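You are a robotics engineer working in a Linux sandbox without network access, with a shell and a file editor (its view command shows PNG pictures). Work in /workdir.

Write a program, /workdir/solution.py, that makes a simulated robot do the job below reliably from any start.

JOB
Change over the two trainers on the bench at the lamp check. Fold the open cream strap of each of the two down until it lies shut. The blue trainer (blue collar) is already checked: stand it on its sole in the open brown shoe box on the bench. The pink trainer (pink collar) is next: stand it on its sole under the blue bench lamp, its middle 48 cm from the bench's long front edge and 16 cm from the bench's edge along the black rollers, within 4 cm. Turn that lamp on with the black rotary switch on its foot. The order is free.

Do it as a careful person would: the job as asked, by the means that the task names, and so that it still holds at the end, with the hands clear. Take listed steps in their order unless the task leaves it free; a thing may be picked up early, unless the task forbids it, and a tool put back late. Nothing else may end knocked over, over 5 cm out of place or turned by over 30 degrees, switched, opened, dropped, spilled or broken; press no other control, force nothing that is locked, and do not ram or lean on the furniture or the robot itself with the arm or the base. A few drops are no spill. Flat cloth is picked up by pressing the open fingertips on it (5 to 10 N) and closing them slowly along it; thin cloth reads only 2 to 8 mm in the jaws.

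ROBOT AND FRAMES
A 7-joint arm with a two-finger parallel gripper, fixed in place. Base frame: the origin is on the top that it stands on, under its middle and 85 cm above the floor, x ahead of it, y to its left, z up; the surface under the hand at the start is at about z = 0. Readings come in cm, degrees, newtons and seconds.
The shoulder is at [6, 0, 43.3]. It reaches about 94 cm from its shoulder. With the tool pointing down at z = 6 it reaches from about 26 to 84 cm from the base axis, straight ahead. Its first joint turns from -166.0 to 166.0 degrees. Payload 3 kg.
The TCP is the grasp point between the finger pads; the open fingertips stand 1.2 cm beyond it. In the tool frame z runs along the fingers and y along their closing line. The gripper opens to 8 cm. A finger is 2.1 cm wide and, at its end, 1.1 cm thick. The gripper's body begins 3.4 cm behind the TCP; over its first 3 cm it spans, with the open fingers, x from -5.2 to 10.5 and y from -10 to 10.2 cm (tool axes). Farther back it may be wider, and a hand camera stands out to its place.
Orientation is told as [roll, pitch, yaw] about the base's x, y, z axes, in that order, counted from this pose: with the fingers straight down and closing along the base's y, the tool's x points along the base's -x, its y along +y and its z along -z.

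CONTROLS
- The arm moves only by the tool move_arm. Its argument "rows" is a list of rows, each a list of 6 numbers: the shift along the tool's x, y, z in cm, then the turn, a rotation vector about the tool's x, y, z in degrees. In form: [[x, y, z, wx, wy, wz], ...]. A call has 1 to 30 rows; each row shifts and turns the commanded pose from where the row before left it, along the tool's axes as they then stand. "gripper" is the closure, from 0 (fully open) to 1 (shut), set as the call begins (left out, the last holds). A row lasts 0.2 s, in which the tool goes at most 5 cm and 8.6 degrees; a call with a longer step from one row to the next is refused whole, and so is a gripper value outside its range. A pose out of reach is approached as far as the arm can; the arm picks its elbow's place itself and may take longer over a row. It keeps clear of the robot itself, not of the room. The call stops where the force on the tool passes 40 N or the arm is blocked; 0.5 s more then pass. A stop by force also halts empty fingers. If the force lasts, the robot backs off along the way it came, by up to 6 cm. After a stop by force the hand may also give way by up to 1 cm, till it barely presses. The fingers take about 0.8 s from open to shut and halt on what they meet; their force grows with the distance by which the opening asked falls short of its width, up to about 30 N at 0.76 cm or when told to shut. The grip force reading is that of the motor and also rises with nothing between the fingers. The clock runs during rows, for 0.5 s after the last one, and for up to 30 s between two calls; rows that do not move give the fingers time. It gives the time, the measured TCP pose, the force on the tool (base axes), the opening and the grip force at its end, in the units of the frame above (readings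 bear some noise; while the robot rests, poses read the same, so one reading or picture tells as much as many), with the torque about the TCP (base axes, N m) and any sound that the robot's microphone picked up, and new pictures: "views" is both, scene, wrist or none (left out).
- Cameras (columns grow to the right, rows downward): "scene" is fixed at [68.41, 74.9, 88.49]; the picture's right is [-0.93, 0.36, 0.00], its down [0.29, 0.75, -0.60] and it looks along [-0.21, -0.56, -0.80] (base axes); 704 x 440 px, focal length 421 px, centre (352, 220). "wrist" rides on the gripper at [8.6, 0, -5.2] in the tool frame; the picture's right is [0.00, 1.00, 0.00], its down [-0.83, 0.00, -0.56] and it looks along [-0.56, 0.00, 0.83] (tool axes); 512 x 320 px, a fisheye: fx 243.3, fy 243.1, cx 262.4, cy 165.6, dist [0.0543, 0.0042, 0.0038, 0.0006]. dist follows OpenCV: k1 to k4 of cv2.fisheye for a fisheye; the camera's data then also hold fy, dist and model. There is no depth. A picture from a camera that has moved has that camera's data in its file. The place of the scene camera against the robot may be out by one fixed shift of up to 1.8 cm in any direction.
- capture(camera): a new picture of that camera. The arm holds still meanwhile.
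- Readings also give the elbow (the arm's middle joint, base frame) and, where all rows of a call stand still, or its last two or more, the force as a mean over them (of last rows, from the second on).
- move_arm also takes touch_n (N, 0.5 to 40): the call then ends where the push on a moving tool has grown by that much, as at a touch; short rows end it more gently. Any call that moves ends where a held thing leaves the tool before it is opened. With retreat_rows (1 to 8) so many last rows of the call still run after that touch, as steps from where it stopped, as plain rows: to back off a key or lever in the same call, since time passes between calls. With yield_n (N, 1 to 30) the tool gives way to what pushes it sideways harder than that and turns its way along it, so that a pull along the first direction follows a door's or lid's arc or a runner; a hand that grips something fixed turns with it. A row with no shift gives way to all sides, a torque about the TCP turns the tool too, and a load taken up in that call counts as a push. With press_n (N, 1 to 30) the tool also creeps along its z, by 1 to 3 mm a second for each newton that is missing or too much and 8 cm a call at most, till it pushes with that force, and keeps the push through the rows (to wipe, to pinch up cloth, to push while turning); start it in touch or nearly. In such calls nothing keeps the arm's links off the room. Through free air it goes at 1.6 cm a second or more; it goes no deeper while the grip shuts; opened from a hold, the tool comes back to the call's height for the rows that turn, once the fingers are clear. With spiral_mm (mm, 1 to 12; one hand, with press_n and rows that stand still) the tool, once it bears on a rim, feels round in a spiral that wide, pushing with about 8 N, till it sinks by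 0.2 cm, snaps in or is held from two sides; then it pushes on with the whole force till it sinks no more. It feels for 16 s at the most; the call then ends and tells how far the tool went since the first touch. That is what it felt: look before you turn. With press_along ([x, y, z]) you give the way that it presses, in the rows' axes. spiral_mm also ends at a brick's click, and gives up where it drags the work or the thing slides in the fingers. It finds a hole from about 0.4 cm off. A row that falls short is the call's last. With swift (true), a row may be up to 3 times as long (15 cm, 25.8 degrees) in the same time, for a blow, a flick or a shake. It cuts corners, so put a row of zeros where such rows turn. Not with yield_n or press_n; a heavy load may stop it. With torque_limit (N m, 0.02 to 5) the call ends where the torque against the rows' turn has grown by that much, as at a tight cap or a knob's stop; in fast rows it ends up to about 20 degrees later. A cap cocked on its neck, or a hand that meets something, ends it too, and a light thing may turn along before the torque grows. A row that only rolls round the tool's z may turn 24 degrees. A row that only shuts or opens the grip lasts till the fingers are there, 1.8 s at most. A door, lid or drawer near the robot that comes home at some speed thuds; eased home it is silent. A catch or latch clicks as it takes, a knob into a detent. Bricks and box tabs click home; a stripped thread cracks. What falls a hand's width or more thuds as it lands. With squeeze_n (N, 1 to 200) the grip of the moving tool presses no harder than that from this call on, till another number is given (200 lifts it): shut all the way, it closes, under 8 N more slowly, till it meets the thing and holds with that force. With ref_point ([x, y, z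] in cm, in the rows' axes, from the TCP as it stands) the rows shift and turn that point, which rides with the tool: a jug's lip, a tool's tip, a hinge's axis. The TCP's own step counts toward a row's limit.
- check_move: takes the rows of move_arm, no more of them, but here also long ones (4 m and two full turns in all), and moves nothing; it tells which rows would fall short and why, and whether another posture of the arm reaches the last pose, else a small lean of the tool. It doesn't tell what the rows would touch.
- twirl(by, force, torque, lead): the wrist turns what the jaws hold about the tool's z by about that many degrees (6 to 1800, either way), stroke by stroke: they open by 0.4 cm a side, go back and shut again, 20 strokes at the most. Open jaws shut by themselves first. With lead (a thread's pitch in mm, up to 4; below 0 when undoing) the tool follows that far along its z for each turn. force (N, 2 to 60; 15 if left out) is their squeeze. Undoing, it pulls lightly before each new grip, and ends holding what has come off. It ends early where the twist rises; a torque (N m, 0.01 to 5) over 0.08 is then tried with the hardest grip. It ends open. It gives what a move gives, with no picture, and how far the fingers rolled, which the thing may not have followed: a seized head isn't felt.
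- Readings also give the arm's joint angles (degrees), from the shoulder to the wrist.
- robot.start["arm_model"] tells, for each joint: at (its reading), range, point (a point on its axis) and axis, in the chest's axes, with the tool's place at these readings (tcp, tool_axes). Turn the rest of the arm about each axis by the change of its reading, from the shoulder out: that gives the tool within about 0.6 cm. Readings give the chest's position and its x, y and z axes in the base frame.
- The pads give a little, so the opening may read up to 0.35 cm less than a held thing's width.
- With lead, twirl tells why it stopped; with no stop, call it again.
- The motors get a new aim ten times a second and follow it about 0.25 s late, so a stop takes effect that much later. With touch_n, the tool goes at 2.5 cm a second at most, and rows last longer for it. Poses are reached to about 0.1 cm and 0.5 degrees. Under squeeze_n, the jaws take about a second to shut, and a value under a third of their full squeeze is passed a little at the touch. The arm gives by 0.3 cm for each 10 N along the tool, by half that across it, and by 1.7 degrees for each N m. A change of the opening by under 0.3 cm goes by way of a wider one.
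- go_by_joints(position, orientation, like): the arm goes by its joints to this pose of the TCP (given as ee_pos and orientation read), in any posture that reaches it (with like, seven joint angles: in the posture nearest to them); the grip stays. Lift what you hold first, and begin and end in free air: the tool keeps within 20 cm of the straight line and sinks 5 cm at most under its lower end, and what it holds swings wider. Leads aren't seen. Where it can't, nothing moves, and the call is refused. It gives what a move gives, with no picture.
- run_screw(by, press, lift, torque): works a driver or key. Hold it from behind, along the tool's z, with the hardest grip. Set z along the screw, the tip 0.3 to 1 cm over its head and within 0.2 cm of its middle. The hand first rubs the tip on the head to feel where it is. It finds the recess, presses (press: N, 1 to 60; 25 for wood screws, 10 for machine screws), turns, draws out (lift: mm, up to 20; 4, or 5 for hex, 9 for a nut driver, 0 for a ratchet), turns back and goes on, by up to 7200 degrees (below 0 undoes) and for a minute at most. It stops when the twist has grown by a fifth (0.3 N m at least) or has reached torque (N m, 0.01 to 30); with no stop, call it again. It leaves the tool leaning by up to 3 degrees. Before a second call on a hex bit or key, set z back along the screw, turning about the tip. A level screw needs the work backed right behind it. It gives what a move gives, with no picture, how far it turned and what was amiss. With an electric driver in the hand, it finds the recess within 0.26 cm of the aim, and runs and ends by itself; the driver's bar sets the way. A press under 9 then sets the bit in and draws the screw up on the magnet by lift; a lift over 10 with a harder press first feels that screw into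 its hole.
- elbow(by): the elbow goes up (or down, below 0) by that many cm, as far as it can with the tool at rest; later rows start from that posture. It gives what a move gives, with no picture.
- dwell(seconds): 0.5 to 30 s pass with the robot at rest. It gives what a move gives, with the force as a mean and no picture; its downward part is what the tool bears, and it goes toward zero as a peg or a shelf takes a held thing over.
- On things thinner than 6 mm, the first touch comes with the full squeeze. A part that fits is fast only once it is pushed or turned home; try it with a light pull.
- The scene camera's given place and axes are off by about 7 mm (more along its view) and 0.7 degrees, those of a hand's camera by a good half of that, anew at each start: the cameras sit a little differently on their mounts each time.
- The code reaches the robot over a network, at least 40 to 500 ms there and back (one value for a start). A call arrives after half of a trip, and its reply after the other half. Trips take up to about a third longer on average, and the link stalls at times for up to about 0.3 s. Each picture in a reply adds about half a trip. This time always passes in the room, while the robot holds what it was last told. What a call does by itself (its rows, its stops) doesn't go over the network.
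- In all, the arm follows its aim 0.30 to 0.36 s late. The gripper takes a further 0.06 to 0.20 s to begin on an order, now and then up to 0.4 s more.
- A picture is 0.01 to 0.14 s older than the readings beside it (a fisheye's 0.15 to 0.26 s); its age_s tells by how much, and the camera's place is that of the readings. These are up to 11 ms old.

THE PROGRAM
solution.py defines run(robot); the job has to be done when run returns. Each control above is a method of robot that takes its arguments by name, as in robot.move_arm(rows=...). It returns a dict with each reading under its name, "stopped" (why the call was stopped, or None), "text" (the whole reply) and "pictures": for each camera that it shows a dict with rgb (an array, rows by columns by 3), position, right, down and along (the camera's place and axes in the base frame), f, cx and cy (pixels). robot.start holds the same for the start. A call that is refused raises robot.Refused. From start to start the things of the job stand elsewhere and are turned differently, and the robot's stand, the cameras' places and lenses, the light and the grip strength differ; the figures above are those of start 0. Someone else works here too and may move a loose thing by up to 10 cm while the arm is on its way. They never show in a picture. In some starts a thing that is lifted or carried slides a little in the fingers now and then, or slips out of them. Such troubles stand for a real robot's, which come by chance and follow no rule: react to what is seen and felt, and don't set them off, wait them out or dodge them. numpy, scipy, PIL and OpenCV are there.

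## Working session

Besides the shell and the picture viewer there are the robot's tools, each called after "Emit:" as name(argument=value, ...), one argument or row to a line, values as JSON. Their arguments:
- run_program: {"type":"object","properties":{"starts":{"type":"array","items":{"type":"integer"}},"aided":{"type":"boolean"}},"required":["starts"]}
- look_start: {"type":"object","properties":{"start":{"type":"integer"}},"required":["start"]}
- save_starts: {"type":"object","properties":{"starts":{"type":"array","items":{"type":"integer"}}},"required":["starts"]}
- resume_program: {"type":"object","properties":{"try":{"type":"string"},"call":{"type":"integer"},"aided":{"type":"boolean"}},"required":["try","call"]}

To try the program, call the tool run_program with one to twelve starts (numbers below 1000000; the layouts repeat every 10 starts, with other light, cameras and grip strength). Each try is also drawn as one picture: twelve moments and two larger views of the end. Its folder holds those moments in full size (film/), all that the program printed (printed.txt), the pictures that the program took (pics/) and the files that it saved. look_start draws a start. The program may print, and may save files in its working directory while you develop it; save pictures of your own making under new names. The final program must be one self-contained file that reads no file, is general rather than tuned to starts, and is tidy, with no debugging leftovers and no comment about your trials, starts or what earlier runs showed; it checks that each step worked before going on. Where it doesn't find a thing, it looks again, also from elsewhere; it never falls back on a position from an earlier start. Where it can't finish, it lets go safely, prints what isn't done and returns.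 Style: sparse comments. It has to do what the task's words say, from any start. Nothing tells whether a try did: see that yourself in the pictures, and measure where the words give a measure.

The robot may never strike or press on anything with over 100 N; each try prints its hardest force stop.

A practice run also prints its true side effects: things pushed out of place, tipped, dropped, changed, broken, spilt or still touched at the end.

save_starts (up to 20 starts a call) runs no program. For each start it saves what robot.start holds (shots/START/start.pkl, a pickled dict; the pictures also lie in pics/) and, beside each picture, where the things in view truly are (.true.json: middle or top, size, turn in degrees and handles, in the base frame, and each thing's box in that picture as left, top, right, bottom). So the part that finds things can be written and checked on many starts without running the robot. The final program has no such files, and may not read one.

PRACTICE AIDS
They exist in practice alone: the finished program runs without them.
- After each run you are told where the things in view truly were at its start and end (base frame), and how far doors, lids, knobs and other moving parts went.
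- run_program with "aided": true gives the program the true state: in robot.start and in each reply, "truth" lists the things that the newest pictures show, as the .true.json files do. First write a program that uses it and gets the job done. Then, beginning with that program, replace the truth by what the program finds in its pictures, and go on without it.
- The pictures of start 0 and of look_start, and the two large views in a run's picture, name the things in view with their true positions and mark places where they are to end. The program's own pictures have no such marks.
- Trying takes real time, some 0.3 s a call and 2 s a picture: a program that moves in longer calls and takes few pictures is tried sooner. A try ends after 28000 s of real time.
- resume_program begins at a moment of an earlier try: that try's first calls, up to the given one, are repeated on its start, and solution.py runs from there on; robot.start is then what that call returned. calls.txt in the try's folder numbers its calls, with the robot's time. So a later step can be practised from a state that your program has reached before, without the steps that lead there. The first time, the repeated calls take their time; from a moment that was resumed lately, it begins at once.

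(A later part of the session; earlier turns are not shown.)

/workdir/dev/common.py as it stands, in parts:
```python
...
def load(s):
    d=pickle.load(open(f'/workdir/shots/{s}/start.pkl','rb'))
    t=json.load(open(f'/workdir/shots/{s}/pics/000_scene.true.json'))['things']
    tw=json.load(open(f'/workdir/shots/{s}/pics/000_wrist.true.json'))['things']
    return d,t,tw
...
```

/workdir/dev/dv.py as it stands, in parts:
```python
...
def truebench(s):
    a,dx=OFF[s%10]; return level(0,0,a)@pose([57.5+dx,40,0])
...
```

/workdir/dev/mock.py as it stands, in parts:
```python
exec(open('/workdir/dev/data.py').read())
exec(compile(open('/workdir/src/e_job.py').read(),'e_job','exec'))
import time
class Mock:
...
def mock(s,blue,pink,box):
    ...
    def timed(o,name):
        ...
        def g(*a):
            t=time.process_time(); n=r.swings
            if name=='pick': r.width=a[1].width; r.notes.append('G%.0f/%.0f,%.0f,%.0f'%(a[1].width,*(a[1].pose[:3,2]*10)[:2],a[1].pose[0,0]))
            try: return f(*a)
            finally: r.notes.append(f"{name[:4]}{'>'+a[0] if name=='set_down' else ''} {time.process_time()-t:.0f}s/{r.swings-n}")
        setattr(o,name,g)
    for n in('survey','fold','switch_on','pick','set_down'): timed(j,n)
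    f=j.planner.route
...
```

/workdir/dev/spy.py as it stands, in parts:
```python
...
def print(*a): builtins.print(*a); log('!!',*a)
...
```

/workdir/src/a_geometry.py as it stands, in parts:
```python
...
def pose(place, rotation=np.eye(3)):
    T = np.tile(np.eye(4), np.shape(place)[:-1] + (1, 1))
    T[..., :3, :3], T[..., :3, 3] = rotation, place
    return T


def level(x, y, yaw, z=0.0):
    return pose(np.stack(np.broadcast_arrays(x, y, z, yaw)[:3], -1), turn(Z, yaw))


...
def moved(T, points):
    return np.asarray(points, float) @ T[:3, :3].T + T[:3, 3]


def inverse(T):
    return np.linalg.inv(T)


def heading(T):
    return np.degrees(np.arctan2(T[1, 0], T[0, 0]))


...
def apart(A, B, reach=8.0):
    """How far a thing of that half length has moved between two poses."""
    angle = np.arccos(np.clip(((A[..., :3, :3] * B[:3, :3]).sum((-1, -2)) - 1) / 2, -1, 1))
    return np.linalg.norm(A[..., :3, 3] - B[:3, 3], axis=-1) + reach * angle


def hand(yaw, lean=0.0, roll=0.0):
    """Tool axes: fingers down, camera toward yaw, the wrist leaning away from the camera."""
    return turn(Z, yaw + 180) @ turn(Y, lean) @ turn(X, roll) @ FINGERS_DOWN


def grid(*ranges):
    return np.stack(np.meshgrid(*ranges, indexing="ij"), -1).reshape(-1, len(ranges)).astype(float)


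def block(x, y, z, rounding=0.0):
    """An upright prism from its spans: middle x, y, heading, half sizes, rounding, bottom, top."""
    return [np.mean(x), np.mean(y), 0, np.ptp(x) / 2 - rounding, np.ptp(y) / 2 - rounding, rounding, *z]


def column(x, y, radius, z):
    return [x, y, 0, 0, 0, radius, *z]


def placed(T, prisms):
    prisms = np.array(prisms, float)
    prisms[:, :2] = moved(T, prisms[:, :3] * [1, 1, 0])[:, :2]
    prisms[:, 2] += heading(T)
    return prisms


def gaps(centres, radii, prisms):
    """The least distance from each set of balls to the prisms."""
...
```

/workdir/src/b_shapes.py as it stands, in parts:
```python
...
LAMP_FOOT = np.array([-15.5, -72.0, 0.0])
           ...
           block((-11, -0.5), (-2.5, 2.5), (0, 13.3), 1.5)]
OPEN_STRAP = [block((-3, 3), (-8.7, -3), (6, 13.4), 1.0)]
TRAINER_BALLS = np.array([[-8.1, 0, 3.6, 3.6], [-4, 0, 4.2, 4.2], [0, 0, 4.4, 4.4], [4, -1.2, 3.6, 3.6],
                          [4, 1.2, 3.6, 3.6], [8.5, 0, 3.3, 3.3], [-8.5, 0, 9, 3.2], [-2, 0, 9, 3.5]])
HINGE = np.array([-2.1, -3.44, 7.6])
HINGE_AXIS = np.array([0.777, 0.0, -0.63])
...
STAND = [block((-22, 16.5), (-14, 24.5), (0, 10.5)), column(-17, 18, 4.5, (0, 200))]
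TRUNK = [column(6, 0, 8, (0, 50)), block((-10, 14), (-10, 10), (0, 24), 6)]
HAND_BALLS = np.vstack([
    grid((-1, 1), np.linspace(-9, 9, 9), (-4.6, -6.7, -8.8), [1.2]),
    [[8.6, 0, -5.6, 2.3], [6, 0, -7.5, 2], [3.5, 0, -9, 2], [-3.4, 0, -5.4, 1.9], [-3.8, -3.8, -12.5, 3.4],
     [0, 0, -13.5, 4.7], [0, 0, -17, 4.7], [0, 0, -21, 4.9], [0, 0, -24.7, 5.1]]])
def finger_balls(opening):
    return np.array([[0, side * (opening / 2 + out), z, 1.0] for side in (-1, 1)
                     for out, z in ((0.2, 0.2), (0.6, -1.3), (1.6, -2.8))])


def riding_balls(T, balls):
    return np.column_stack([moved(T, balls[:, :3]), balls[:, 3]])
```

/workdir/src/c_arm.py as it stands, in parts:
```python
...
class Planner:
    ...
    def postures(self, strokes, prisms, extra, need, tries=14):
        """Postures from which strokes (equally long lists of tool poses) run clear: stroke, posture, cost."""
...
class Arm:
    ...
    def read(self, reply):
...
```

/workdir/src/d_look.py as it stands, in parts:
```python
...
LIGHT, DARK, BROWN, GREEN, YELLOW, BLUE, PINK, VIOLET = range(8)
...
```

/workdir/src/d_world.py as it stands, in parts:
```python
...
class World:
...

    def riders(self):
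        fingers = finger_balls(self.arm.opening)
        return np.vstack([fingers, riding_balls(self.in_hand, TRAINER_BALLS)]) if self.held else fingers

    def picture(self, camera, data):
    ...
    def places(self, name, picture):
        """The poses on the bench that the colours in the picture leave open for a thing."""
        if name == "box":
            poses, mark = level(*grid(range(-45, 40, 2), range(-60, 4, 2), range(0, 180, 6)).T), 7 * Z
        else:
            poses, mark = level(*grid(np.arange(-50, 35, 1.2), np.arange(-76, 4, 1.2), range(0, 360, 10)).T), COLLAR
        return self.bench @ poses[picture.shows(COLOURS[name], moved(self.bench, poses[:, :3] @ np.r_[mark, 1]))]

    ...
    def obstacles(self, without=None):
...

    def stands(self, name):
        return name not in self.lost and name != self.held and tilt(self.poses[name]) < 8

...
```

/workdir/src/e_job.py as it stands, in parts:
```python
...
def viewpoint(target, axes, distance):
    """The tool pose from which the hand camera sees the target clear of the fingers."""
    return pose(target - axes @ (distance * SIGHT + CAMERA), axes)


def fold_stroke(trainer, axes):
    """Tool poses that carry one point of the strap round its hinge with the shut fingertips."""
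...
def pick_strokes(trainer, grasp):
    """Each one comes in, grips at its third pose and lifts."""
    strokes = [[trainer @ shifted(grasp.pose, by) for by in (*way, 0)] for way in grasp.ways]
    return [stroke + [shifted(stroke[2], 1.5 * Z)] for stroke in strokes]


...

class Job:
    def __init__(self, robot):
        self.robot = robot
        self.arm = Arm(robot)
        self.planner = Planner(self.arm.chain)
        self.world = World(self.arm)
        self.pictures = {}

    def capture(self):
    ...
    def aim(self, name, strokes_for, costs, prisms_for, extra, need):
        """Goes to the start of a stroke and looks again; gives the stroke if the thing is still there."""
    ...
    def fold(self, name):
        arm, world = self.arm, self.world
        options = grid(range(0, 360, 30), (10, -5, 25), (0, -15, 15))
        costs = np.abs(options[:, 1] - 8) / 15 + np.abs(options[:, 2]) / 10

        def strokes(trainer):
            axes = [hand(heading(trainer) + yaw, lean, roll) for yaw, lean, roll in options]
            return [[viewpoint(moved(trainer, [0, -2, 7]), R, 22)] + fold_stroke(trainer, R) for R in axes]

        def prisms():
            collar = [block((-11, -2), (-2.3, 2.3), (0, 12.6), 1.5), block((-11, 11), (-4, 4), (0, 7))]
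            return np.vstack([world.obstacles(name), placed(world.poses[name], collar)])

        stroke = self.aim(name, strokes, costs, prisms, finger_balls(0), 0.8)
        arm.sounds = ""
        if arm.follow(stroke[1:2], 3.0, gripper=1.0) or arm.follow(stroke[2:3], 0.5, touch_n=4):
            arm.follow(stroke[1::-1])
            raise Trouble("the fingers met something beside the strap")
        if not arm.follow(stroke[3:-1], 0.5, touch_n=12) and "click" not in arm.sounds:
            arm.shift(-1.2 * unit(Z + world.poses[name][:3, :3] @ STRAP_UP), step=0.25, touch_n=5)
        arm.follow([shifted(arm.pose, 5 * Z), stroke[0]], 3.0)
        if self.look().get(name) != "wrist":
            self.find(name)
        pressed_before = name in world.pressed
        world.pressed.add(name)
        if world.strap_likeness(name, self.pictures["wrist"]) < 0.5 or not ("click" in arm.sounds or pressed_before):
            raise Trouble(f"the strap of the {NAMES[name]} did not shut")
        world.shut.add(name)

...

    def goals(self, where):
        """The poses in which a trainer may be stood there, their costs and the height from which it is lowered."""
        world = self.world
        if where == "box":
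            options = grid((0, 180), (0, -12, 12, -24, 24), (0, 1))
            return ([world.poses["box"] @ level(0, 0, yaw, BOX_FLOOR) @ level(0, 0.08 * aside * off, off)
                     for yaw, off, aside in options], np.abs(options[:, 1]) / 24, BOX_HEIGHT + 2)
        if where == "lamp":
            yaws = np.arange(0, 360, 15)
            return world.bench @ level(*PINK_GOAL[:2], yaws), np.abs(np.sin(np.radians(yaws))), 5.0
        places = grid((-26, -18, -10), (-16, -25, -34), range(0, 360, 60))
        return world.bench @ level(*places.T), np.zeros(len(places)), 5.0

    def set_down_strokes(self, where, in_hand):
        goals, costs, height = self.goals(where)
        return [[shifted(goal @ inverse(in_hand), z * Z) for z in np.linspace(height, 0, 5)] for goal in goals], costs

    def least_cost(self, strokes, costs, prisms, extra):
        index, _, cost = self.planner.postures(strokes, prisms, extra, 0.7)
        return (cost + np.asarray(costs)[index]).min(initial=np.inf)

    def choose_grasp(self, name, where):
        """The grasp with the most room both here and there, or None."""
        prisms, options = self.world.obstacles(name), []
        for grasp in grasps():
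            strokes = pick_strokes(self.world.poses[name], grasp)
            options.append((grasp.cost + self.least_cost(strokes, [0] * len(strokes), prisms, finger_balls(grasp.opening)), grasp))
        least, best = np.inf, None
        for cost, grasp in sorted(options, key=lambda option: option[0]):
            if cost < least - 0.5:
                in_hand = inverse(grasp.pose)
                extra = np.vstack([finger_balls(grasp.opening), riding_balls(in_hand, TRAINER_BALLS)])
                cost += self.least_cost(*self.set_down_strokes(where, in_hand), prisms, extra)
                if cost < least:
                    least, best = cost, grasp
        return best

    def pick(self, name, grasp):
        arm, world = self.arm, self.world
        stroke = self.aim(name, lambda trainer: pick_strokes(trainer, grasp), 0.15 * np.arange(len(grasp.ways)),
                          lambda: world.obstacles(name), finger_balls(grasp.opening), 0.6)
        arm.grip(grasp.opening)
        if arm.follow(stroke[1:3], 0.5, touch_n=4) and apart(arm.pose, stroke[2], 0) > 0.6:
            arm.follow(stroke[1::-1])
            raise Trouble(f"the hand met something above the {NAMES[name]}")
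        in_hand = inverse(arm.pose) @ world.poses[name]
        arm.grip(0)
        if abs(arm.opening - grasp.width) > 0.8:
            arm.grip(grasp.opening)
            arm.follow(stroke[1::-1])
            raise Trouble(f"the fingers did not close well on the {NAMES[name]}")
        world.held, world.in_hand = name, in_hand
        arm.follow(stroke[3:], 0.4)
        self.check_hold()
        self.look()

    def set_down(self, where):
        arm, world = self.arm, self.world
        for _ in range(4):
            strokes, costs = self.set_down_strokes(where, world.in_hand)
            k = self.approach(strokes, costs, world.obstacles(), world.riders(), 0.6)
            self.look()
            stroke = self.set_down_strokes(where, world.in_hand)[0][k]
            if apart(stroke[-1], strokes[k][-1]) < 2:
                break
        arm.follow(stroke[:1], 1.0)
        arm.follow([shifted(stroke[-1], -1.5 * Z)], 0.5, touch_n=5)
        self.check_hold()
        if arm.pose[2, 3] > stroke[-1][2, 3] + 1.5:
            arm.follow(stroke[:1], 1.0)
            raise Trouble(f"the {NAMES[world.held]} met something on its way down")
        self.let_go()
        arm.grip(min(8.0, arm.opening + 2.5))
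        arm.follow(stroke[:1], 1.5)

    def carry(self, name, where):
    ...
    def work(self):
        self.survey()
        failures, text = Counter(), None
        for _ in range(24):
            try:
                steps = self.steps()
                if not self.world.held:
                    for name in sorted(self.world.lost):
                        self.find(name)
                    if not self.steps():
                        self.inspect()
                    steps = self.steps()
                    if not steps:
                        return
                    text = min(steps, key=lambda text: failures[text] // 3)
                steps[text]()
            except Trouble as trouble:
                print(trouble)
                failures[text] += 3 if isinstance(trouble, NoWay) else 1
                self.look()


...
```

```bash
cd /workdir; ls runs/018_start9 runs/018_start9/film shots/2 shots/2/pics; dev/lg 018 | head -120; cat dev/data.py dev/common.py
```

```text
runs/018_start9:
calls.txt
film
film.png
log.txt
pics
printed.txt
rec.pkl
solution.py

runs/018_start9/film:
00_0s.png
01_30s.png
02_38s.png
03_55s.png
04_62s.png
05_79s.png
06_90s.png
07_107s.png
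08_124s.png
09_144s.png
10_161s.png
11_202s.png

shots/2:
pics
start.pkl

shots/2/pics:
000_scene.json
000_scene.png
000_scene.true.json
000_wrist.json
000_wrist.png
000_wrist.true.json
SURVEY
  look | blue scene [-12.9 -41.8  -0. ] 76 t0 s0.68 E0.3/-0/t0 | pink scene [-16.7  -8.6  -0. ] 136 t0 s0.60 E0.6/-0/t0 | box scene [ 15.5 -15.7   0. ] 44 t0 s0.44
   3 25.9 go_b n0 [  2.9 -56.   45.6] F[0.2, -0.3, 0.5] w7.99  
   4 27.5 go_b n0 [ -2.5 -48.7  54.2] F[0.7, 0.3, 0.4] w7.99  
   5 29.8 go_b n0 [ -7.1 -29.1  33.8] F[-0.2, -0.1, 0.0] w7.99  
  look | blue wrist [-12.8 -41.7  -0. ] 75 t0 s0.60 E0.1/-2/t0 | pink wrist [-16.7  -8.4  -0. ] 135 t0 s0.57 E0.2/-1/t0 | box wrist [ 15.8 -15.2  -0. ] 42 t0 s0.56 E0.1/-
FOLD blue
   8 35.5 go_b n0 [ -9.5 -32.   24.6] F[0.5, 0.6, -0.1] w7.99  
   9 37.5 go_b n0 [-10.1 -37.4  21.4] F[-0.2, -0.3, 0.4] w7.99  
  look | blue wrist [-12.7 -41.5  -0. ] 76 t0 s0.66 E0.0/-1/t0 | pink scene [-16.7  -8.4  -0. ] 135 t0 s0.58 E0.2/-1/t0 | box wrist [ 15.9 -15.1  -0. ] 43 t0 s0.41
   12 41.0 move n4 [ -2.1 -44.1  16.7] F[0.9, 1.0, 0.0] w0.01  
   13 44.2 move n12 [ -1.8 -44.   10.9] F[-0.4, 0.6, 0.0] w0.01  
   14 51.0 move n30 [-13.  -39.3  11.7] F[-0.9, -0.1, 0.9] w0.01  
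   15 52.6 move n4 [-14.6 -39.8  11.1] F[-0.3, 0.5, 2.6] w0.01 click 
   16 54.5 move n5 [-10.3 -37.5  21.1] F[-0.4, 0.5, -0.4] w0.01  
  look | blue wrist [-12.7 -41.6  -0. ] 76 t0 s0.66 E0.1/-1/t0 | pink wrist [-16.5  -8.6  -0. ] 136 t0 s0.52 E0.4/-1/t0 | box wrist [ 16.  -15.1  -0. ] 43 t0 s0.41
FOLD pink
   19 59.9 go_b n0 [-10.1 -21.2  20.6] F[-0.5, 0.6, -0.1] w0.01  
   20 61.8 go_b n0 [-15.9  -4.3  21.9] F[0.2, -0.5, 0.0] w0.01  
  look | blue - [-12.7 -41.6  -0. ] 76 t0 E0.1/-1/t0 | pink wrist [-16.4  -8.4  -0. ] 136 t0 s0.69 E0.2/-1/t0 | box scene [ 16.  -15.1  -0. ] 43 t0 s0.37
   23 65.3 move n4 [-8.8 -0.3 16.6] F[-0.1, -0.1, -0.2] w0.01  
   24 68.5 move n12 [-8.8 -0.3 10.7] F[0.1, -0.4, -0.2] w0.01  
   25 75.3 move n30 [-18.3  -7.2  12.2] F[-0.8, -0.2, -0.1] w0.01  
   26 77.1 move n5 [-18.7  -8.9  11.5] F[-3.3, 1.2, 2.8] w0.01 click 
   27 79.0 move n5 [-15.8  -4.3  21.6] F[-0.2, -0.3, -0.4] w0.01  
  look | blue - [-12.7 -41.6  -0. ] 76 t0 E0.1/-1/t0 | pink wrist [-16.5  -8.7  -0. ] 136 t0 s0.61 E0.2/-1/t0 | box scene [ 16.  -15.1  -0. ] 43 t0 s0.37
FIND box
   30 82.2 go_b n0 [-1.  -6.  24.1] F[-2.2, 0.1, 0.5] w0.01  
   31 83.9 go_b n0 [ 12.2 -11.4  27.2] F[0.0, 0.1, 0.3] w0.01  
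  look | blue wrist [-12.7 -41.8  -0. ] 75 t0 s0.65 E0.2/-2/t0 | pink wrist [-16.5  -8.8  -0. ] 136 t0 s0.49 E0.3/-1/t0 | box wrist [ 16.  -15.1   0. ] 43 t0 s0.45 E0.2/-
CHOOSE_GRASP blue box
  grasp (array([-1.9,  0. , 13. ]), array([-0.3,  0. , -1. ]), 1.2) cpu2
PICK blue
   34 90.1 go_b n0 [-10.2   2.4  22.4] F[-0.9, 0.2, -0.3] w0.01  
   35 92.8 go_b n0 [-8.8 -6.1 19.1] F[0.4, 0.1, 0.3] w0.01  
   36 94.8 go_b n0 [ -7.9 -15.3  17.6] F[-0.3, 0.1, -1.2] w0.01  
   37 96.7 go_b n0 [ -8.1 -24.6  17.4] F[0.9, -0.8, 0.5] w0.01  
   38 98.6 go_b n0 [ -9.6 -33.8  18. ] F[0.1, -0.6, 0.9] w0.01  
   39 100.5 go_b n0 [-12.9 -42.4  18.8] F[-0.6, 0.3, -0.7] w0.01  
  look | blue wrist [-12.8 -41.4  -0. ] 76 t0 s0.63 E0.2/-1/t0 | pink scene [-16.5  -8.8  -0. ] 136 t0 s0.46 E0.3/-1/t0 | box scene [ 16.  -15.1   0. ] 43 t0 s0.34
   42 103.5 move n1 [-12.9 -42.4  18.8] F[-2.0, -0.4, -0.1] w5.48  
   43 106.7 move n12 [-13.3 -43.3  13. ] F[-0.4, -0.3, -1.0] w5.48  
   44 108.3 move n1 [-13.3 -43.3  13. ] F[-0.3, -0.6, 1.1] w1.16  
   45 110.0 move n4 [-13.4 -43.2  14.6] F[0.3, -0.7, -1.7] w1.16  
  look | blue HELD [-12.9 -40.8   1.6] 75 t4 E0.3/-1/t1 | pink scene [-16.5  -8.8  -0. ] 136 t0 s0.47 E0.3/-1/t0 | box scene [ 16.  -15.1   0. ] 43 t0 s0.34
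SET_DOWN box
   48 124.3 go_b n0 [ -6.5 -33.3  26.4] F[0.5, -0.6, -2.2] w1.16  
   49 126.0 go_b n0 [ -9.1 -30.8  28. ] F[-0.2, -0.6, -1.4] w1.16  
   50 127.6 go_b n0 [-11.9 -28.   31.2] F[-0.3, -0.1, -2.3] w1.16  
   51 129.6 go_b n0 [-12.  -28.4  30.9] F[0.3, -0.3, -1.6] w1.16  
   52 131.6 go_b n0 [-12.5 -28.3  30.7] F[0.9, -0.1, -2.3] w1.16  
   53 133.5 go_b n0 [-13.6 -27.7  30.7] F[-0.2, 0.3, -2.4] w1.16  
   54 135.5 go_b n0 [-15.  -26.6  31. ] F[-0.1, -0.1, -2.3] w1.16  
   55 137.5 go_b n0 [-16.5 -24.9  31.7] F[-0.3, 0.3, -2.9] w1.16  
   56 139.4 go_b n0 [ -4.4 -17.6  33.4] F[-0.1, 0.5, -2.4] w1.16  
   57 141.4 go_b n0 [  5.4 -12.   32.6] F[-0.3, -0.3, -1.9] w1.16  
   58 143.5 go_b n0 [ 14.5 -15.8  30.5] F[0.2, 0.7, -2.6] w1.16  
  look | blue HELD [ 15.6 -14.3  17.4] 55 t1 E0.3/-1/t3 | pink wrist [-16.4  -8.6  -0. ] 136 t0 s0.56 E0.2/-1/t0 | box wrist [ 16. -15.   0.] 42 t0 s0.33
   61 145.8 move n1 [ 14.4 -15.7  30.4] F[1.1, 0.0, -1.9] w1.16  
   62 152.7 move n30 [ 14.4 -15.7  15.6] F[-0.1, 0.5, -1.9] w1.16  
   63 154.5 move n7 [ 14.5 -15.8  13.9] F[0.1, 0.1, -2.0] w1.16  s 5: touch 
   64 155.7 move n1 [ 14.5 -15.8  13.9] F[0.0, 0.3, 0.3] w3.7  
   65 158.9 move n12 [ 14.4 -15.5  30.5] F[0.6, -0.7, 0.2] w3.7  
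FIND blue
   66 161.3 go_b n0 [ 14.1 -12.5  29.9] F[-0.3, -0.2, -0.2] w3.7  
   67 163.1 go_b n0 [13.9 -9.8 29.6] F[-0.3, -0.3, -0.1] w3.7  
   68 164.9 go_b n0 [13.6 -7.5 29.6] F[0.3, 0.2, -0.8] w3.7  
   69 166.7 go_b n0 [13.4 -5.3 30.1] F[0.5, 0.7, -0.3] w3.7  
   70 167.9 go_b n0 [14.  -9.3 27.2] F[-0.2, 0.0, -0.9] w3.7  
  look | blue wrist [ 15.  -15.1   0. ] 54 t0 s0.71 E0.5/-1/t0 | pink wrist [-16.7  -8.8  -0. ] 136 t0 s0.49 E0.2/-1/t0 | box wrist [ 16.  -15.1   0. ] 42 t0 s0.46
SWITCH_ON
   73 170.7 move n1 [14.  -9.3 27.2] F[-0.3, -0.1, 0.0] w7.98  
!! the arm found no clear way
  look | blue wrist [ 15.  -15.1   0. ] 54 t0 s0.71 E0.5/-0/t0 | pink wrist [-16.7  -8.7  -0. ] 136 t0 s0.49 E0.2/-1/t0 | box wrist [ 16.  -15.1   0. ] 42 t0 s0.48
CHOOSE_GRASP pink lamp
cpu 98.357515428
exec(open('/workdir/dev/calib.py').read().split("if __name__=='__main__':\n    C={}")[0])
CAL=pickle.load(open('/workdir/dev/calib.pkl','rb')); LAY={k:layout(k) for k in range(10)}
def start_pics(starts=range(60),cams=('scene','wrist')):
    for s in starts:
        d=load(s)[0]; cen,rad=robot_balls(d)
        for cam in cams:
            p=Picture(d['pictures'][cam]); p.camera=p.given@nudge(CAL[s][cam]); p.cover(np.c_[cen[0],rad+.5] if cam=='scene' else np.c_[cen[0],rad][-6:]); yield s,cam,p
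import pickle, json, numpy as np, cv2
from PIL import Image
def load(s):
    d=pickle.load(open(f'/workdir/shots/{s}/start.pkl','rb'))
    t=json.load(open(f'/workdir/shots/{s}/pics/000_scene.true.json'))['things']
    tw=json.load(open(f'/workdir/shots/{s}/pics/000_wrist.true.json'))['things']
    return d,t,tw
def sheet(ims,cols,fn):
    h=max(i.shape[0] for i in ims); w=max(i.shape[1] for i in ims)
    rows=(len(ims)+cols-1)//cols
    S=np.zeros((rows*h,cols*w,3),np.uint8)
    for k,i in enumerate(ims):
        if i.ndim==2: i=np.dstack([i]*3)
        S[k//cols*h:k//cols*h+i.shape[0],k%cols*w:k%cols*w+i.shape[1]]=i
    Image.fromarray(S).save(fn)
def Rz(a):
    a=np.radians(a); c,s=np.cos(a),np.sin(a)
    return np.array([[c,-s,0],[s,c,0],[0,0,1.]])
# bench frame = base frame of layout 0
BENCH={0:(0,0),1:(45,0),2:(45,0),3:(0,0),4:(-45,-5),5:(45,0),6:(45,0),7:(45,0),8:(45,5),9:(45,0)}
def b2r(s,P):
    a,dx=BENCH[s%10]
    return (np.asarray(P,float)+[dx,0,0])@Rz(a).T
def r2b(s,P):
    a,dx=BENCH[s%10]
    return np.asarray(P,float)@Rz(a)-[dx,0,0]
def proj(c,P):
    d=np.asarray(P,float)-c['position']
    x=d@np.asarray(c['right']);y=d@np.asarray(c['down']);z=d@np.asarray(c['along'])
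    if 'dist' in c:
        r=np.hypot(x,y)+1e-9; th=np.arctan2(r,z); k=c['dist']
        td=th*(1+k[0]*th**2+k[1]*th**4+k[2]*th**6+k[3]*th**8)
        return np.stack([c['f']*td*x/r+c['cx'],c['fy']*td*y/r+c['cy']],-1)
    return np.stack([c['f']*x/z+c['cx'],c['f']*y/z+c['cy']],-1)
def ray(c,uv):
    uv=np.asarray(uv,float)
    x=(uv[...,0]-c['cx'])/c['f']; y=(uv[...,1]-c['cy'])/c.get('fy',c['f'])
    if 'dist' in c:
        td=np.hypot(x,y)+1e-9; th=td.copy(); k=c['dist']
        for _ in range(10): th=td/(1+k[0]*th**2+k[1]*th**4+k[2]*th**6+k[3]*th**8)
        x,y,z=x/td*np.sin(th),y/td*np.sin(th),np.cos(th)
    else: z=np.ones_like(x)
    d=x[...,None]*np.asarray(c['right'])+y[...,None]*np.asarray(c['down'])+z[...,None]*np.asarray(c['along'])
    return d/np.linalg.norm(d,axis=-1,keepdims=True)
def tri(obs):
    A=np.zeros((3,3));b=np.zeros(3)
    for o,d in obs:
        M=np.eye(3)-np.outer(d,d);A+=M;b+=M@o
    P=np.linalg.solve(A,b)
    return P,[round(float(np.linalg.norm(np.cross(P-o,d))),2) for o,d in obs]
def tri_scene(lst):
    obs=[]
    for s,u,v in lst:
        c=load(s)[0]['pictures']['scene']
        o=r2b(s,c['position']); d=r2b(s,c['position']+ray(c,[u,v]))-o
        obs.append((o,d))
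    P,e=tri(obs)
    return P.round(1),e
import glob
def runpics(run,cam='wrist'):
    out=[]
    for f in sorted(glob.glob(f'/workdir/runs/{run}*/pics/*_{cam}.png')):
        c=json.load(open(f[:-4]+'.json'))
        for k in ('position','right','down','along'): c[k]=np.array(c[k])
        c['rgb']=np.array(Image.open(f).convert('RGB')); c['file']=f
        out.append(c)
    return out
def label(im,t):
    im=im.copy(); cv2.putText(im,str(t),(4,16),0,.55,(255,255,0),2); return im
```

View /workdir/start0/pics/000_scene.png

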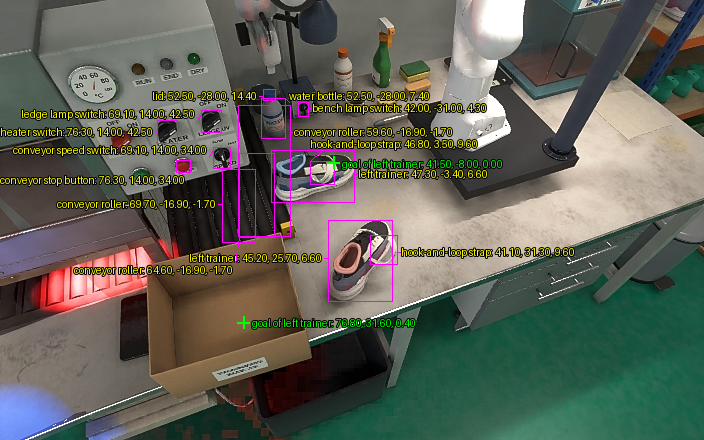

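```bash
cd /workdir; cat > dev/t_fold.py <<'E'
exec(open('/workdir/dev/mock.py').read().split("if __name__")[0])
for s in map(int,sys.argv[1:]):
    L={n:T for _,T,n in LAY[s%10]}
    r=Mock(load(s)[0]); j=Job(r); w=j.world; B=truebench(s)
    w.bench=B; w.poses=dict(lamp=B@pose(LAMP_FOOT),blue=L[BLUE],pink=L[PINK],box=L[BROWN]); w.lost=set()
    T=w.poses['blue']; b=inverse(B)@T
    options=grid(range(0,360,30),(-20,-5,10,25,40,55),(0,-15,15,-30,30))
    collar = [block((-11, -2), (-2.3, 2.3), (0, 12.6), 1.5), block((-11, 11), (-4, 4), (0, 7))]
    prisms=np.vstack([w.obstacles('blue'), placed(T, collar)])
    print('layout',s,b[:2,3].round(1),round(heading(b)))
    for mode in ('core','full'):
        st=[]
        for yaw,lean,roll in options:
            R=hand(heading(T)+yaw,lean,roll); f=fold_stroke(T,R)
            st.append(f[1:-1] if mode=='core' else [viewpoint(moved(T,[0,-2,7]),R,22)]+f)
        idx,q,c=j.planner.postures(st,prisms,finger_balls(0),0.8,14)
        best={}
        for i,cc in zip(idx,c): best[i]=min(best.get(i,99),cc)
        print(' ',mode,len(best),' '.join('%d/%d/%d:%.1f'%(*options[i],v) for i,v in sorted(best.items(),key=lambda t:t[1])[:30]))
E
export OMP_NUM_THREADS=1; python dev/t_fold.py 2 3 4 0
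```

```text
layout 2 [-17.3 -47.8] -21
  core 5 270/40/30:2.4 0/-5/-30:3.0 240/40/15:4.4 0/10/-30:6.6 60/25/0:11.0
  full 2 210/-20/30:5.3 0/10/-30:6.6
layout 3 [-14.3 -46.6] -16
  core 5 270/40/15:2.9 330/-5/30:3.3 210/-20/30:3.5 300/25/30:3.7 270/25/15:3.7
  full 0 
layout 4 [-13.  -51.8] 180
  core 30 0/10/-30:3.7 60/10/-30:3.7 60/40/-30:3.9 60/25/0:4.0 240/55/30:4.5 180/55/-15:4.8 210/55/0:4.8 60/25/-30:5.1 180/-5/30:5.3 90/40/-30:5.3 330/-20/15:5.7 60/25/-15:5.9 150/25/15:6.0 210/55/15:6.0 150/40/-30:6.1 90/25/-15:6.2 0/-20/-30:6.3 270/40/30:6.3 180/10/30:6.3 0/-5/-30:6.6 30/-5/-30:6.6 120/40/15:6.8 90/40/-15:6.9 60/-20/-15:7.5 150/10/-30:7.6 180/25/-15:7.9 30/10/-30:8.1 300/10/30:8.1 240/40/15:10.0 210/-5/30:11.1
  full 5 0/10/-30:4.0 60/40/-15:4.8 210/25/15:5.7 240/-20/30:6.4 270/-5/30:7.6
layout 0 [-10.2 -43.4] -172
  core 66 0/10/-15:2.4 30/10/0:2.8 60/10/0:2.9 0/10/-30:3.0 150/-5/15:3.0 180/-5/15:3.0 120/40/0:3.1 90/40/-15:3.1 0/10/0:3.1 60/40/-30:3.2 330/10/-15:3.2 60/25/-30:3.2 120/55/-15:3.3 30/10/-15:3.4 60/25/0:3.4 330/-5/-15:3.4 240/-20/15:3.4 90/40/-30:3.4 150/40/15:3.4 210/-20/30:3.5 180/-5/30:3.5 150/40/30:3.6 60/40/-15:3.6 330/-20/-15:3.6 0/-5/-15:3.6 330/25/0:3.8 60/25/-15:3.8 150/25/30:3.9 120/40/15:3.9 120/55/0:3.9
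  full 47 0/10/-15:2.7 0/10/-30:3.0 60/40/-30:3.2 30/10/-15:3.4 60/25/0:3.5 150/-5/15:3.5 330/-5/-15:3.5 60/10/0:3.5 60/40/-15:3.6 150/40/30:3.6 210/-20/30:3.6 330/10/-15:3.7 30/10/0:3.7 180/-5/30:3.7 180/-5/15:3.7 60/25/-15:3.9 120/40/15:3.9 120/55/0:4.0 90/55/-30:4.0 150/25/30:4.0 270/-20/0:4.2 120/55/-15:4.3 0/-5/-30:4.3 150/10/15:4.5 90/25/0:4.5 150/55/15:4.6 30/10/-30:4.9 270/-20/30:5.1 90/40/-30:5.1 60/25/-30:5.3
```

```bash
cd /workdir; python - <<'E'
import re
def sub(f,a,b,n=1):
    s=open(f).read(); assert a in s,(f,a); open(f,'w').write(s.replace(a,b,n))
sub('src/b_shapes.py','OPEN_STRAP = [block((-3, 3), (-8.7, -3), (6, 13.4), 1.0)]',
 'OPEN_STRAP = [block((-3, 1.5), (-8, -3), (6, 10), 1.0), block((-1.5, 3.2), (-8.7, -4.9), (9, 13.4), 1.0)]')
sub('src/b_shapes.py','HINGE = np','STRAP_BALLS = np.array([[-0.8, -6, 9, 2.5], [1.3, -6.8, 11.5, 2.1]])\nHINGE = np')
sub('src/d_world.py','''    def riders(self):
        fingers = finger_balls(self.arm.opening)
        return np.vstack([fingers, riding_balls(self.in_hand, TRAINER_BALLS)]) if self.held else fingers
''','''    def balls(self, name):
        return TRAINER_BALLS if name in self.shut else np.vstack([TRAINER_BALLS, STRAP_BALLS])

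    def riders(self):
        fingers = finger_balls(self.arm.opening)
        return np.vstack([fingers, riding_balls(self.in_hand, self.balls(self.held))]) if self.held else fingers
''')
sub('src/d_world.py','''    def stands(self''','''    def around(self, name):
        """What the hand has to keep clear of when it takes a trainer."""
        strap = [] if name in self.shut else [placed(self.poses[name], OPEN_STRAP)]
        return np.vstack([self.obstacles(name), *strap])

    def stands(self''')
f='src/e_job.py'
sub(f,'''        stroke = self.aim(name, strokes, costs, prisms, finger_balls(0), 0.8)
''','''        try:
            stroke = self.aim(name, strokes, costs, prisms, finger_balls(0), 1.2)
        except NoWay:
            return self.carry(name, "aside")
''')
sub(f,'''    def goals(self, where):''','''    def goals(self, name, where):''')
sub(f,'''        places = grid((-26, -18, -10), (-16, -25, -34), range(0, 360, 60))
        return world.bench @ level(*places.T), np.zeros(len(places)), 5.0
''','''        places = world.bench @ level(*grid(range(-30, -4, 4), range(-38, -12, 4), range(0, 360, 30)).T)
        balls = np.vstack([world.balls(name), WORKING_ROOM])
        room = gaps(balls[:, :3] @ places[:, :3, :3].transpose(0, 2, 1) + places[:, None, :3, 3], balls[:, 3],
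                    np.vstack([world.obstacles(name), STAND]))
        costs = np.maximum(0, 4 - room) + 0.03 * apart(places, world.poses[name])
        best = np.argsort(costs)[:40]
        return places[best], costs[best], 4.0
''')
sub(f,'''    def set_down_strokes(self, where, in_hand):
        goals, costs, height = self.goals(where)''','''    def set_down_strokes(self, name, where, in_hand):
        goals, costs, height = self.goals(name, where)''')
sub(f,'''        prisms, options = self.world.obstacles(name), []
''','''        world, options = self.world, []
''')
sub(f,'''            strokes = pick_strokes(self.world.poses[name], grasp)
            options.append((grasp.cost + self.least_cost(strokes, [0] * len(strokes), prisms, finger_balls(grasp.opening)), grasp))
''','''            strokes = pick_strokes(world.poses[name], grasp)
            cost = self.least_cost(strokes, [0] * len(strokes), world.around(name), finger_balls(grasp.opening))
            options.append((grasp.cost + cost, grasp))
''')
sub(f,'''riding_balls(in_hand, TRAINER_BALLS)])
                cost += self.least_cost(*self.set_down_strokes(where, in_hand), prisms, extra)''','''riding_balls(in_hand, world.balls(name))])
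                cost += self.least_cost(*self.set_down_strokes(name, where, in_hand), world.obstacles(name), extra)''')
sub(f,'lambda: world.obstacles(name), finger_balls(grasp.opening), 0.6)','lambda: world.around(name), finger_balls(grasp.opening), 0.6)')
sub(f,'self.set_down_strokes(where, world.in_hand)','self.set_down_strokes(world.held, where, world.in_hand)',2)
sub('src/b_shapes.py','HINGE = np','WORKING_ROOM = np.array([[0, -11, 14, 4], [0, -10, 38, 8], [-2, 0, 38, 10], [-5, 0, 19, 10]])\nHINGE = np')
sub(f,'''                    text = min(steps, key=lambda text: failures[text] // 3)
''','''                    text = min((text for text in steps if AFTER.get(text) not in steps), key=lambda text: failures[text] // 3)
''')
sub(f,'''class Job:''','''AFTER = {"stand the blue trainer in the box": "shut the strap of the blue trainer",
         "stand the pink trainer under the lamp": "shut the strap of the pink trainer"}


class Job:''')
E
export OMP_NUM_THREADS=1; (timeout 500 python dev/mock.py l 2 3 | cut -c1-900) & (timeout 500 python dev/mock.py l 4 1 | cut -c1-900); wait
```

```text
4 OK 52s/54 surv 0s/1 NOROUTE NOROUTE NOROUTE G6/3,-0,1 pick 1s/5 NOROUTE set_>aside 2s/1 fold 20s/8 fold 2s/1 fold 1s/2 G2/-0,-3,-0 pick 1s/5 set_>box 1s/4 swit 3s/14 G6/2,-0,1 pick 2s/4 set_>lamp 1s/3
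1 OK 40s/61 surv 3s/2 fold 3s/4 fold 4s/2 G1/-5,0,1 pick 1s/6 NOROUTE set_>box 2s/14 swit 5s/13 G2/0,5,0 pick 0s/1 set_>lamp 1s/3
2 OK 40s/55 surv 2s/3 G2/-0,-5,-0 pick 2s/3 set_>aside 1s/2 fold 10s/6 fold 2s/1 fold 1s/2 G2/-0,-3,-0 pick 1s/3 set_>box 1s/6 NOROUTE swit 6s/12 G6/2,-0,1 pick 1s/4 set_>lamp 1s/4
3 OK 105s/59 surv 3s/3 G2/-0,-5,-0 pick 2s/2 set_>aside 1s/1 fold 20s/4 G2/-0,-5,-0 pick 0s/1 set_>aside 1s/1 fold 19s/3 fold 22s/4 fold 6s/4 G6/2,-0,1 pick 2s/3 set_>box 1s/6 swit 4s/12 G6/2,-0,1 pick 2s/3 set_>lamp 1s/3
```

```bash
cd /workdir; python - <<'E'
s=open('dev/mock.py').read()
s=s.replace("""            finally: r.notes.append(f"{name[:4]}{'>'+a[0] if name=='set_down' else ''} {time.process_time()-t:.0f}s/{r.swings-n}")""",
"""            finally:
                b=inverse(B)@w.poses[held] if held else None
                r.notes.append(f"{name[:4]}{'>'+a[0]+'(%.0f,%.0f,%.0f)'%(*b[:2,3],heading(b)) if name=='set_down' else ''} {time.process_time()-t:.0f}s/{r.swings-n}")""")
s=s.replace("t=time.process_time(); n=r.swings\n","t=time.process_time(); n=r.swings; held=w.held\n")
open('dev/mock.py','w').write(s)
E
export OMP_NUM_THREADS=1; (timeout 500 python dev/mock.py l 3 | cut -c1-900) & (timeout 500 python dev/mock.py l 13 | cut -c1-900); wait; python - <<'E'
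exec(open('/workdir/dev/mock.py').read().split("if __name__")[0])
for s in range(10):
    B=truebench(s); print(s,'robot at',inverse(B)[:2,3].round(1),round(heading(inverse(B))),[(n,(inverse(B)@T)[:2,3].round(),round(heading(inverse(B)@T))) for _,T,n in LAY[s]])
E
```

```text
13 OK 73s/62 surv 2s/3 G2/-0,-5,-0 pick 2s/3 set_>aside(-22,-34,-60) 1s/2 fold 14s/6 G2/-0,-5,0 pick 3s/4 set_>aside(-22,-34,-60) 1s/1 fold 17s/9 fold 9s/4 fold 6s/4 G6/2,-0,1 pick 1s/2 set_>box(17,-13,-56) 1s/4 swit 3s/13 G6/2,-0,1 pick 2s/2 set_>lamp(-16,-48,-150) 1s/4
3 OK 78s/59 surv 2s/3 G2/-0,-5,-0 pick 2s/2 set_>aside(-22,-34,-60) 1s/1 fold 14s/4 G2/-0,-5,-0 pick 0s/1 set_>aside(-22,-34,-60) 1s/1 fold 14s/3 fold 18s/4 fold 5s/4 G6/2,-0,1 pick 1s/3 set_>box(17,-13,-56) 1s/6 swit 3s/12 G6/2,-0,1 pick 1s/3 set_>lamp(-16,-48,-135) 1s/3
0 robot at [-57.5 -40. ] 0 [(5, array([-10., -43.]), -172), (2, array([19., -8.]), 177), (6, array([-12., -14.]), -139)]
1 robot at [-57.5 -40. ] -45 [(5, array([-14., -44.]), 143), (2, array([ 15., -15.]), -23), (6, array([-13., -18.]), 114)]
2 robot at [-57.5 -40. ] -45 [(5, array([-17., -48.]), -21), (2, array([ 19., -14.]), -4), (6, array([-12., -17.]), 110)]
3 robot at [-57.5 -40. ] 0 [(5, array([-14., -47.]), -16), (2, array([ 17., -13.]), -56), (6, array([-18., -12.]), 180)]
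4 robot at [-52.5 -40. ] 45 [(5, array([-13., -52.]), 180), (2, array([ 17., -13.]), 174), (6, array([-14., -17.]), 62)]
5 robot at [-57.5 -40. ] -45 [(5, array([-17., -39.]), -136), (6, array([-15., -13.]), -103), (2, array([19., -9.]), -172)]
6 robot at [-57.5 -40. ] -45 [(5, array([-17., -42.]), -132), (6, array([-17., -14.]), -41), (2, array([ 15., -15.]), 68)]
7 robot at [-57.5 -40. ] -45 [(5, array([-12., -44.]), 147), (6, array([-18., -17.]), -17), (2, array([ 17., -10.]), -166)]
8 robot at [-62.5 -40. ] -45 [(5, array([-12., -35.]), -168), (2, array([ 12., -13.]), -180), (6, array([-9., -9.]), -82)]
9 robot at [-57.5 -40. ] -45 [(5, array([-13., -41.]), 77), (6, array([-17.,  -8.]), 137), (2, array([ 16., -15.]), -137)]
```

```bash
cd /workdir; cat > dev/t_fold2.py <<'E'
exec(open('/workdir/dev/mock.py').read().split("if __name__")[0])
s=3
L={n:T for _,T,n in LAY[s%10]}
r=Mock(load(s)[0]); j=Job(r); w=j.world; B=truebench(s)
w.bench=B; w.poses=dict(lamp=B@pose(LAMP_FOOT),blue=B@level(-22,-34,-60),pink=L[PINK],box=L[BROWN]); w.lost=set()
T=w.poses['blue']
options=grid(range(0,360,30),(10,-5,25),(0,-15,15))
collar = [block((-11, -2), (-2.3, 2.3), (0, 12.6), 1.5), block((-11, 11), (-4, 4), (0, 7))]
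ex=np.vstack([HAND_BALLS,finger_balls(0)])
for yaw,lean,roll in options:
    R=hand(heading(T)+yaw,lean,roll); f=[viewpoint(moved(T,[0,-2,7]),R,22)]+fold_stroke(T,R)
    c=np.array([moved(P,ex[:,:3]) for P in f])
    g=gaps(c,ex[:,3],placed(T,collar)); e=gaps(c,ex[:,3],w.obstacles('blue'))
    idx,q,cc=j.planner.postures([f],w.obstacles('blue'),finger_balls(0),0.8,14)
    if roll==0: print(yaw,lean,roll,'collar %.1f@%d env %.1f@%d'%(g.min(),g.argmin(),e.min(),e.argmin()),len(idx),cc.min(initial=99).round(1))
E
export OMP_NUM_THREADS=1; python dev/t_fold2.py
```

```text
0.0 10.0 0.0 collar 1.4@3 env 9.7@7 0 99.0
0.0 -5.0 0.0 collar 2.1@3 env 3.0@7 0 99.0
0.0 25.0 0.0 collar 0.7@2 env 10.4@10 0 99.0
30.0 10.0 0.0 collar 1.3@3 env 9.2@8 0 99.0
30.0 -5.0 0.0 collar 1.6@3 env 3.3@7 0 99.0
30.0 25.0 0.0 collar 0.7@3 env 8.8@10 0 99.0
60.0 10.0 0.0 collar 1.4@10 env 7.7@8 0 99.0
60.0 -5.0 0.0 collar 2.0@3 env 4.1@7 0 99.0
60.0 25.0 0.0 collar 0.9@10 env 9.8@10 0 99.0
90.0 10.0 0.0 collar 1.3@10 env 5.6@8 0 99.0
90.0 -5.0 0.0 collar 1.5@3 env 5.3@7 0 99.0
90.0 25.0 0.0 collar 1.1@10 env 8.0@11 0 99.0
120.0 10.0 0.0 collar 1.5@10 env 3.4@8 0 99.0
120.0 -5.0 0.0 collar 0.8@3 env 6.4@7 0 99.0
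120.0 25.0 0.0 collar 1.7@10 env 2.4@11 0 99.0
150.0 10.0 0.0 collar 2.1@10 env 1.6@8 0 99.0
150.0 -5.0 0.0 collar 1.6@10 env 7.1@7 0 99.0
150.0 25.0 0.0 collar 2.1@10 env -2.4@11 0 99.0
180.0 10.0 0.0 collar 2.3@3 env 1.0@7 0 99.0
180.0 -5.0 0.0 collar 1.4@10 env 7.4@7 0 99.0
180.0 25.0 0.0 collar 2.3@10 env -5.9@0 0 99.0
210.0 10.0 0.0 collar 1.5@3 env 1.6@7 0 99.0
210.0 -5.0 0.0 collar 1.5@10 env 6.9@0 0 99.0
210.0 25.0 0.0 collar 1.0@3 env -1.5@6 0 99.0
240.0 10.0 0.0 collar 1.8@3 env 3.4@6 0 99.0
240.0 -5.0 0.0 collar 1.6@10 env 6.0@0 0 99.0
240.0 25.0 0.0 collar 1.2@3 env 2.2@1 0 99.0
270.0 10.0 0.0 collar 1.5@10 env 5.6@6 0 99.0
270.0 -5.0 0.0 collar 1.3@10 env 5.3@8 0 99.0
270.0 25.0 0.0 collar 1.7@10 env 7.6@5 0 99.0
300.0 10.0 0.0 collar 1.3@10 env 7.7@7 0 99.0
300.0 -5.0 0.0 collar 1.5@10 env 4.2@8 0 99.0
300.0 25.0 0.0 collar 1.0@10 env 12.2@6 0 99.0
330.0 10.0 0.0 collar 1.5@10 env 9.1@7 0 99.0
330.0 -5.0 0.0 collar 2.0@10 env 3.3@8 0 99.0
330.0 25.0 0.0 collar 0.9@10 env 9.9@10 0 99.0
```

```bash
cd /workdir; cat > dev/sub.py <<'E'
def sub(f,a,b,n=1):
    f='/workdir/src/'+f+'.py' if '/' not in f else f
    s=open(f).read(); assert a in s,(f,a); open(f,'w').write(s.replace(a,b,n))
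E
python - <<'E'
exec(open('dev/sub.py').read())
sub('e_job','np.vstack([world.obstacles(name), STAND]))','np.vstack([world.obstacles(name), STAND, TOO_NEAR]))')
sub('b_shapes','HAND_BALLS = np','TOO_NEAR = column(0, 0, 30, (0, 15))\nHAND_BALLS = np')
sub('e_job','''            collar = [block((-11, -2), (-2.3, 2.3), (0, 12.6), 1.5), block((-11, 11), (-4, 4), (0, 7))]
            return np.vstack([world.obstacles(name), placed(world.poses[name], collar)])''','''            return np.vstack([world.obstacles(name), placed(world.poses[name], TRAINER_CORE)])''')
sub('b_shapes','OPEN_STRAP = [','TRAINER_CORE = [block((-10.4, -2.6), (-1.7, 1.7), (0, 12), 1.0), block((-10.4, 10.4), (-3.4, 3.4), (0, 6.4))]\nOPEN_STRAP = [')
sub('e_job','finger_balls(0), 1.2)','finger_balls(0), 1.4)')
E
export OMP_NUM_THREADS=1; (timeout 570 python dev/mock.py l 3 0 5 6 7| cut -c1-900) & (timeout 570 python dev/mock.py l 2 4 8 9 1| cut -c1-900); wait
```

```text
3 OK 65s/53 surv 4s/3 G2/-0,-5,-0 pick 2s/3 set_>aside(-10,-30,-60) 1s/1 fold 18s/5 fold 4s/2 fold 3s/1 G6/2,-0,1 pick 2s/2 set_>box(17,-13,-56) 1s/6 swit 4s/14 G6/2,-0,1 pick 3s/3 set_>lamp(-16,-48,-150) 1s/3
0 OK 40s/46 surv 2s/4 fold 5s/3 fold 4s/1 G6/0,0,1 pick 1s/5 set_>box(19,-8,-3) 1s/6 swit 5s/9 G6/2,-0,1 pick 2s/2 set_>lamp(-16,-48,-135) 0s/2
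5 OK 27s/37 surv 0s/1 fold 2s/2 fold 2s/1 G6/2,-0,1 pick 2s/3 set_>box(19,-9,8) 1s/5 swit 3s/9 G6/2,-0,1 pick 2s/2 set_>lamp(-16,-48,-120) 0s/1
6 OK 35s/37 surv 0s/1 fold 4s/2 fold 2s/1 G6/0,0,1 pick 2s/2 set_>box(15,-15,-112) 1s/6 swit 4s/10 G6/2,-0,1 pick 2s/2 set_>lamp(-16,-48,-135) 0s/2
7 OK 37s/53 surv 0s/1 fold 4s/3 fold 5s/3 G2/0,5,0 pick 1s/4 set_>box(18,-12,-142) 1s/4 swit 4s/21 G6/2,-0,1 pick 2s/2 set_>lamp(-16,-48,-120) 1s/3
2 OK 218s/60 surv 2s/3 G6/2,-0,1 pick 2s/5 NOROUTE NOROUTE NOROUTE set_>aside(-17,-48,-21) 5s/0 NOROUTE NOROUTE NOROUTE set_>aside(-17,-48,-21) 5s/0 fold 23s/5 !!the arm found no clear way NOROUTE NOROUTE NOROUTE set_>aside(-17,-48,-21) 6s/0 NOROUTE NOROUTE NOROUTE set_>aside(-17,-48,-21) 5s/0 fold 16s/0 !!the arm found no clear way NOROUTE NOROUTE NOROUTE set_>aside(-17,-48,-21) 5s/0 NOROUTE NOROUTE NOROUTE set_>aside(-17,-48,-21) 6s/0 fold 17s/0 !!the arm found no clear way NOROUTE NOROUTE NOROUTE set_>aside(-17,-48,-21) 5s/0 NOROUTE NOROUTE NOROUTE set_>aside(-17,-48,-21) 6s/0 fold 19s/0 !!the arm found no clear way NOROUTE NOROUTE NOROUTE set_>aside(-17,-48,-21) 6s/0 NOROUTE NOROUTE NOROUTE set_>aside(-17,-48,-21) 6s/0 fold 20s/0 !!the arm found no clear way NOROUTE NOROUTE NOROUTE set_>aside(-17,-48,-21) 6s/0 NOROUTE NOROUTE NOROUTE set_>aside(-17,-48,-21) 6s/0 fold 17s/0 !!the arm 
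4 OK 58s/54 surv 0s/1 NOROUTE NOROUTE NOROUTE G6/3,-0,1 pick 1s/5 set_>aside(-10,-38,-120) 1s/2 fold 20s/8 fold 2s/1 fold 4s/2 G2/-0,-3,-0 pick 2s/4 set_>box(17,-13,-18) 1s/4 swit 3s/12 G6/2,-0,1 pick 2s/6 set_>lamp(-16,-48,-150) 1s/3
8 OK 30s/44 surv 2s/2 fold 2s/1 fold 2s/1 G6/0,0,1 pick 2s/3 set_>box(12,-13,-0) 1s/5 swit 3s/13 G2/0,5,0 pick 0s/2 set_>lamp(-16,-48,-180) 1s/5
9 OK 39s/52 surv 3s/3 fold 4s/2 fold 3s/2 G1/-3,0,1 pick 1s/5 NOROUTE set_>box(15,-14,55) 2s/10 swit 4s/10 G6/2,-0,1 pick 2s/4 set_>lamp(-16,-48,-135) 1s/3
1 OK 32s/56 surv 3s/2 fold 3s/4 fold 3s/2 G1/-5,0,1 pick 2s/6 NOROUTE set_>box(16,-13,133) 1s/11 swit 3s/13 G2/0,5,0 pick 0s/1 set_>lamp(-16,-48,-180) 1s/4
```

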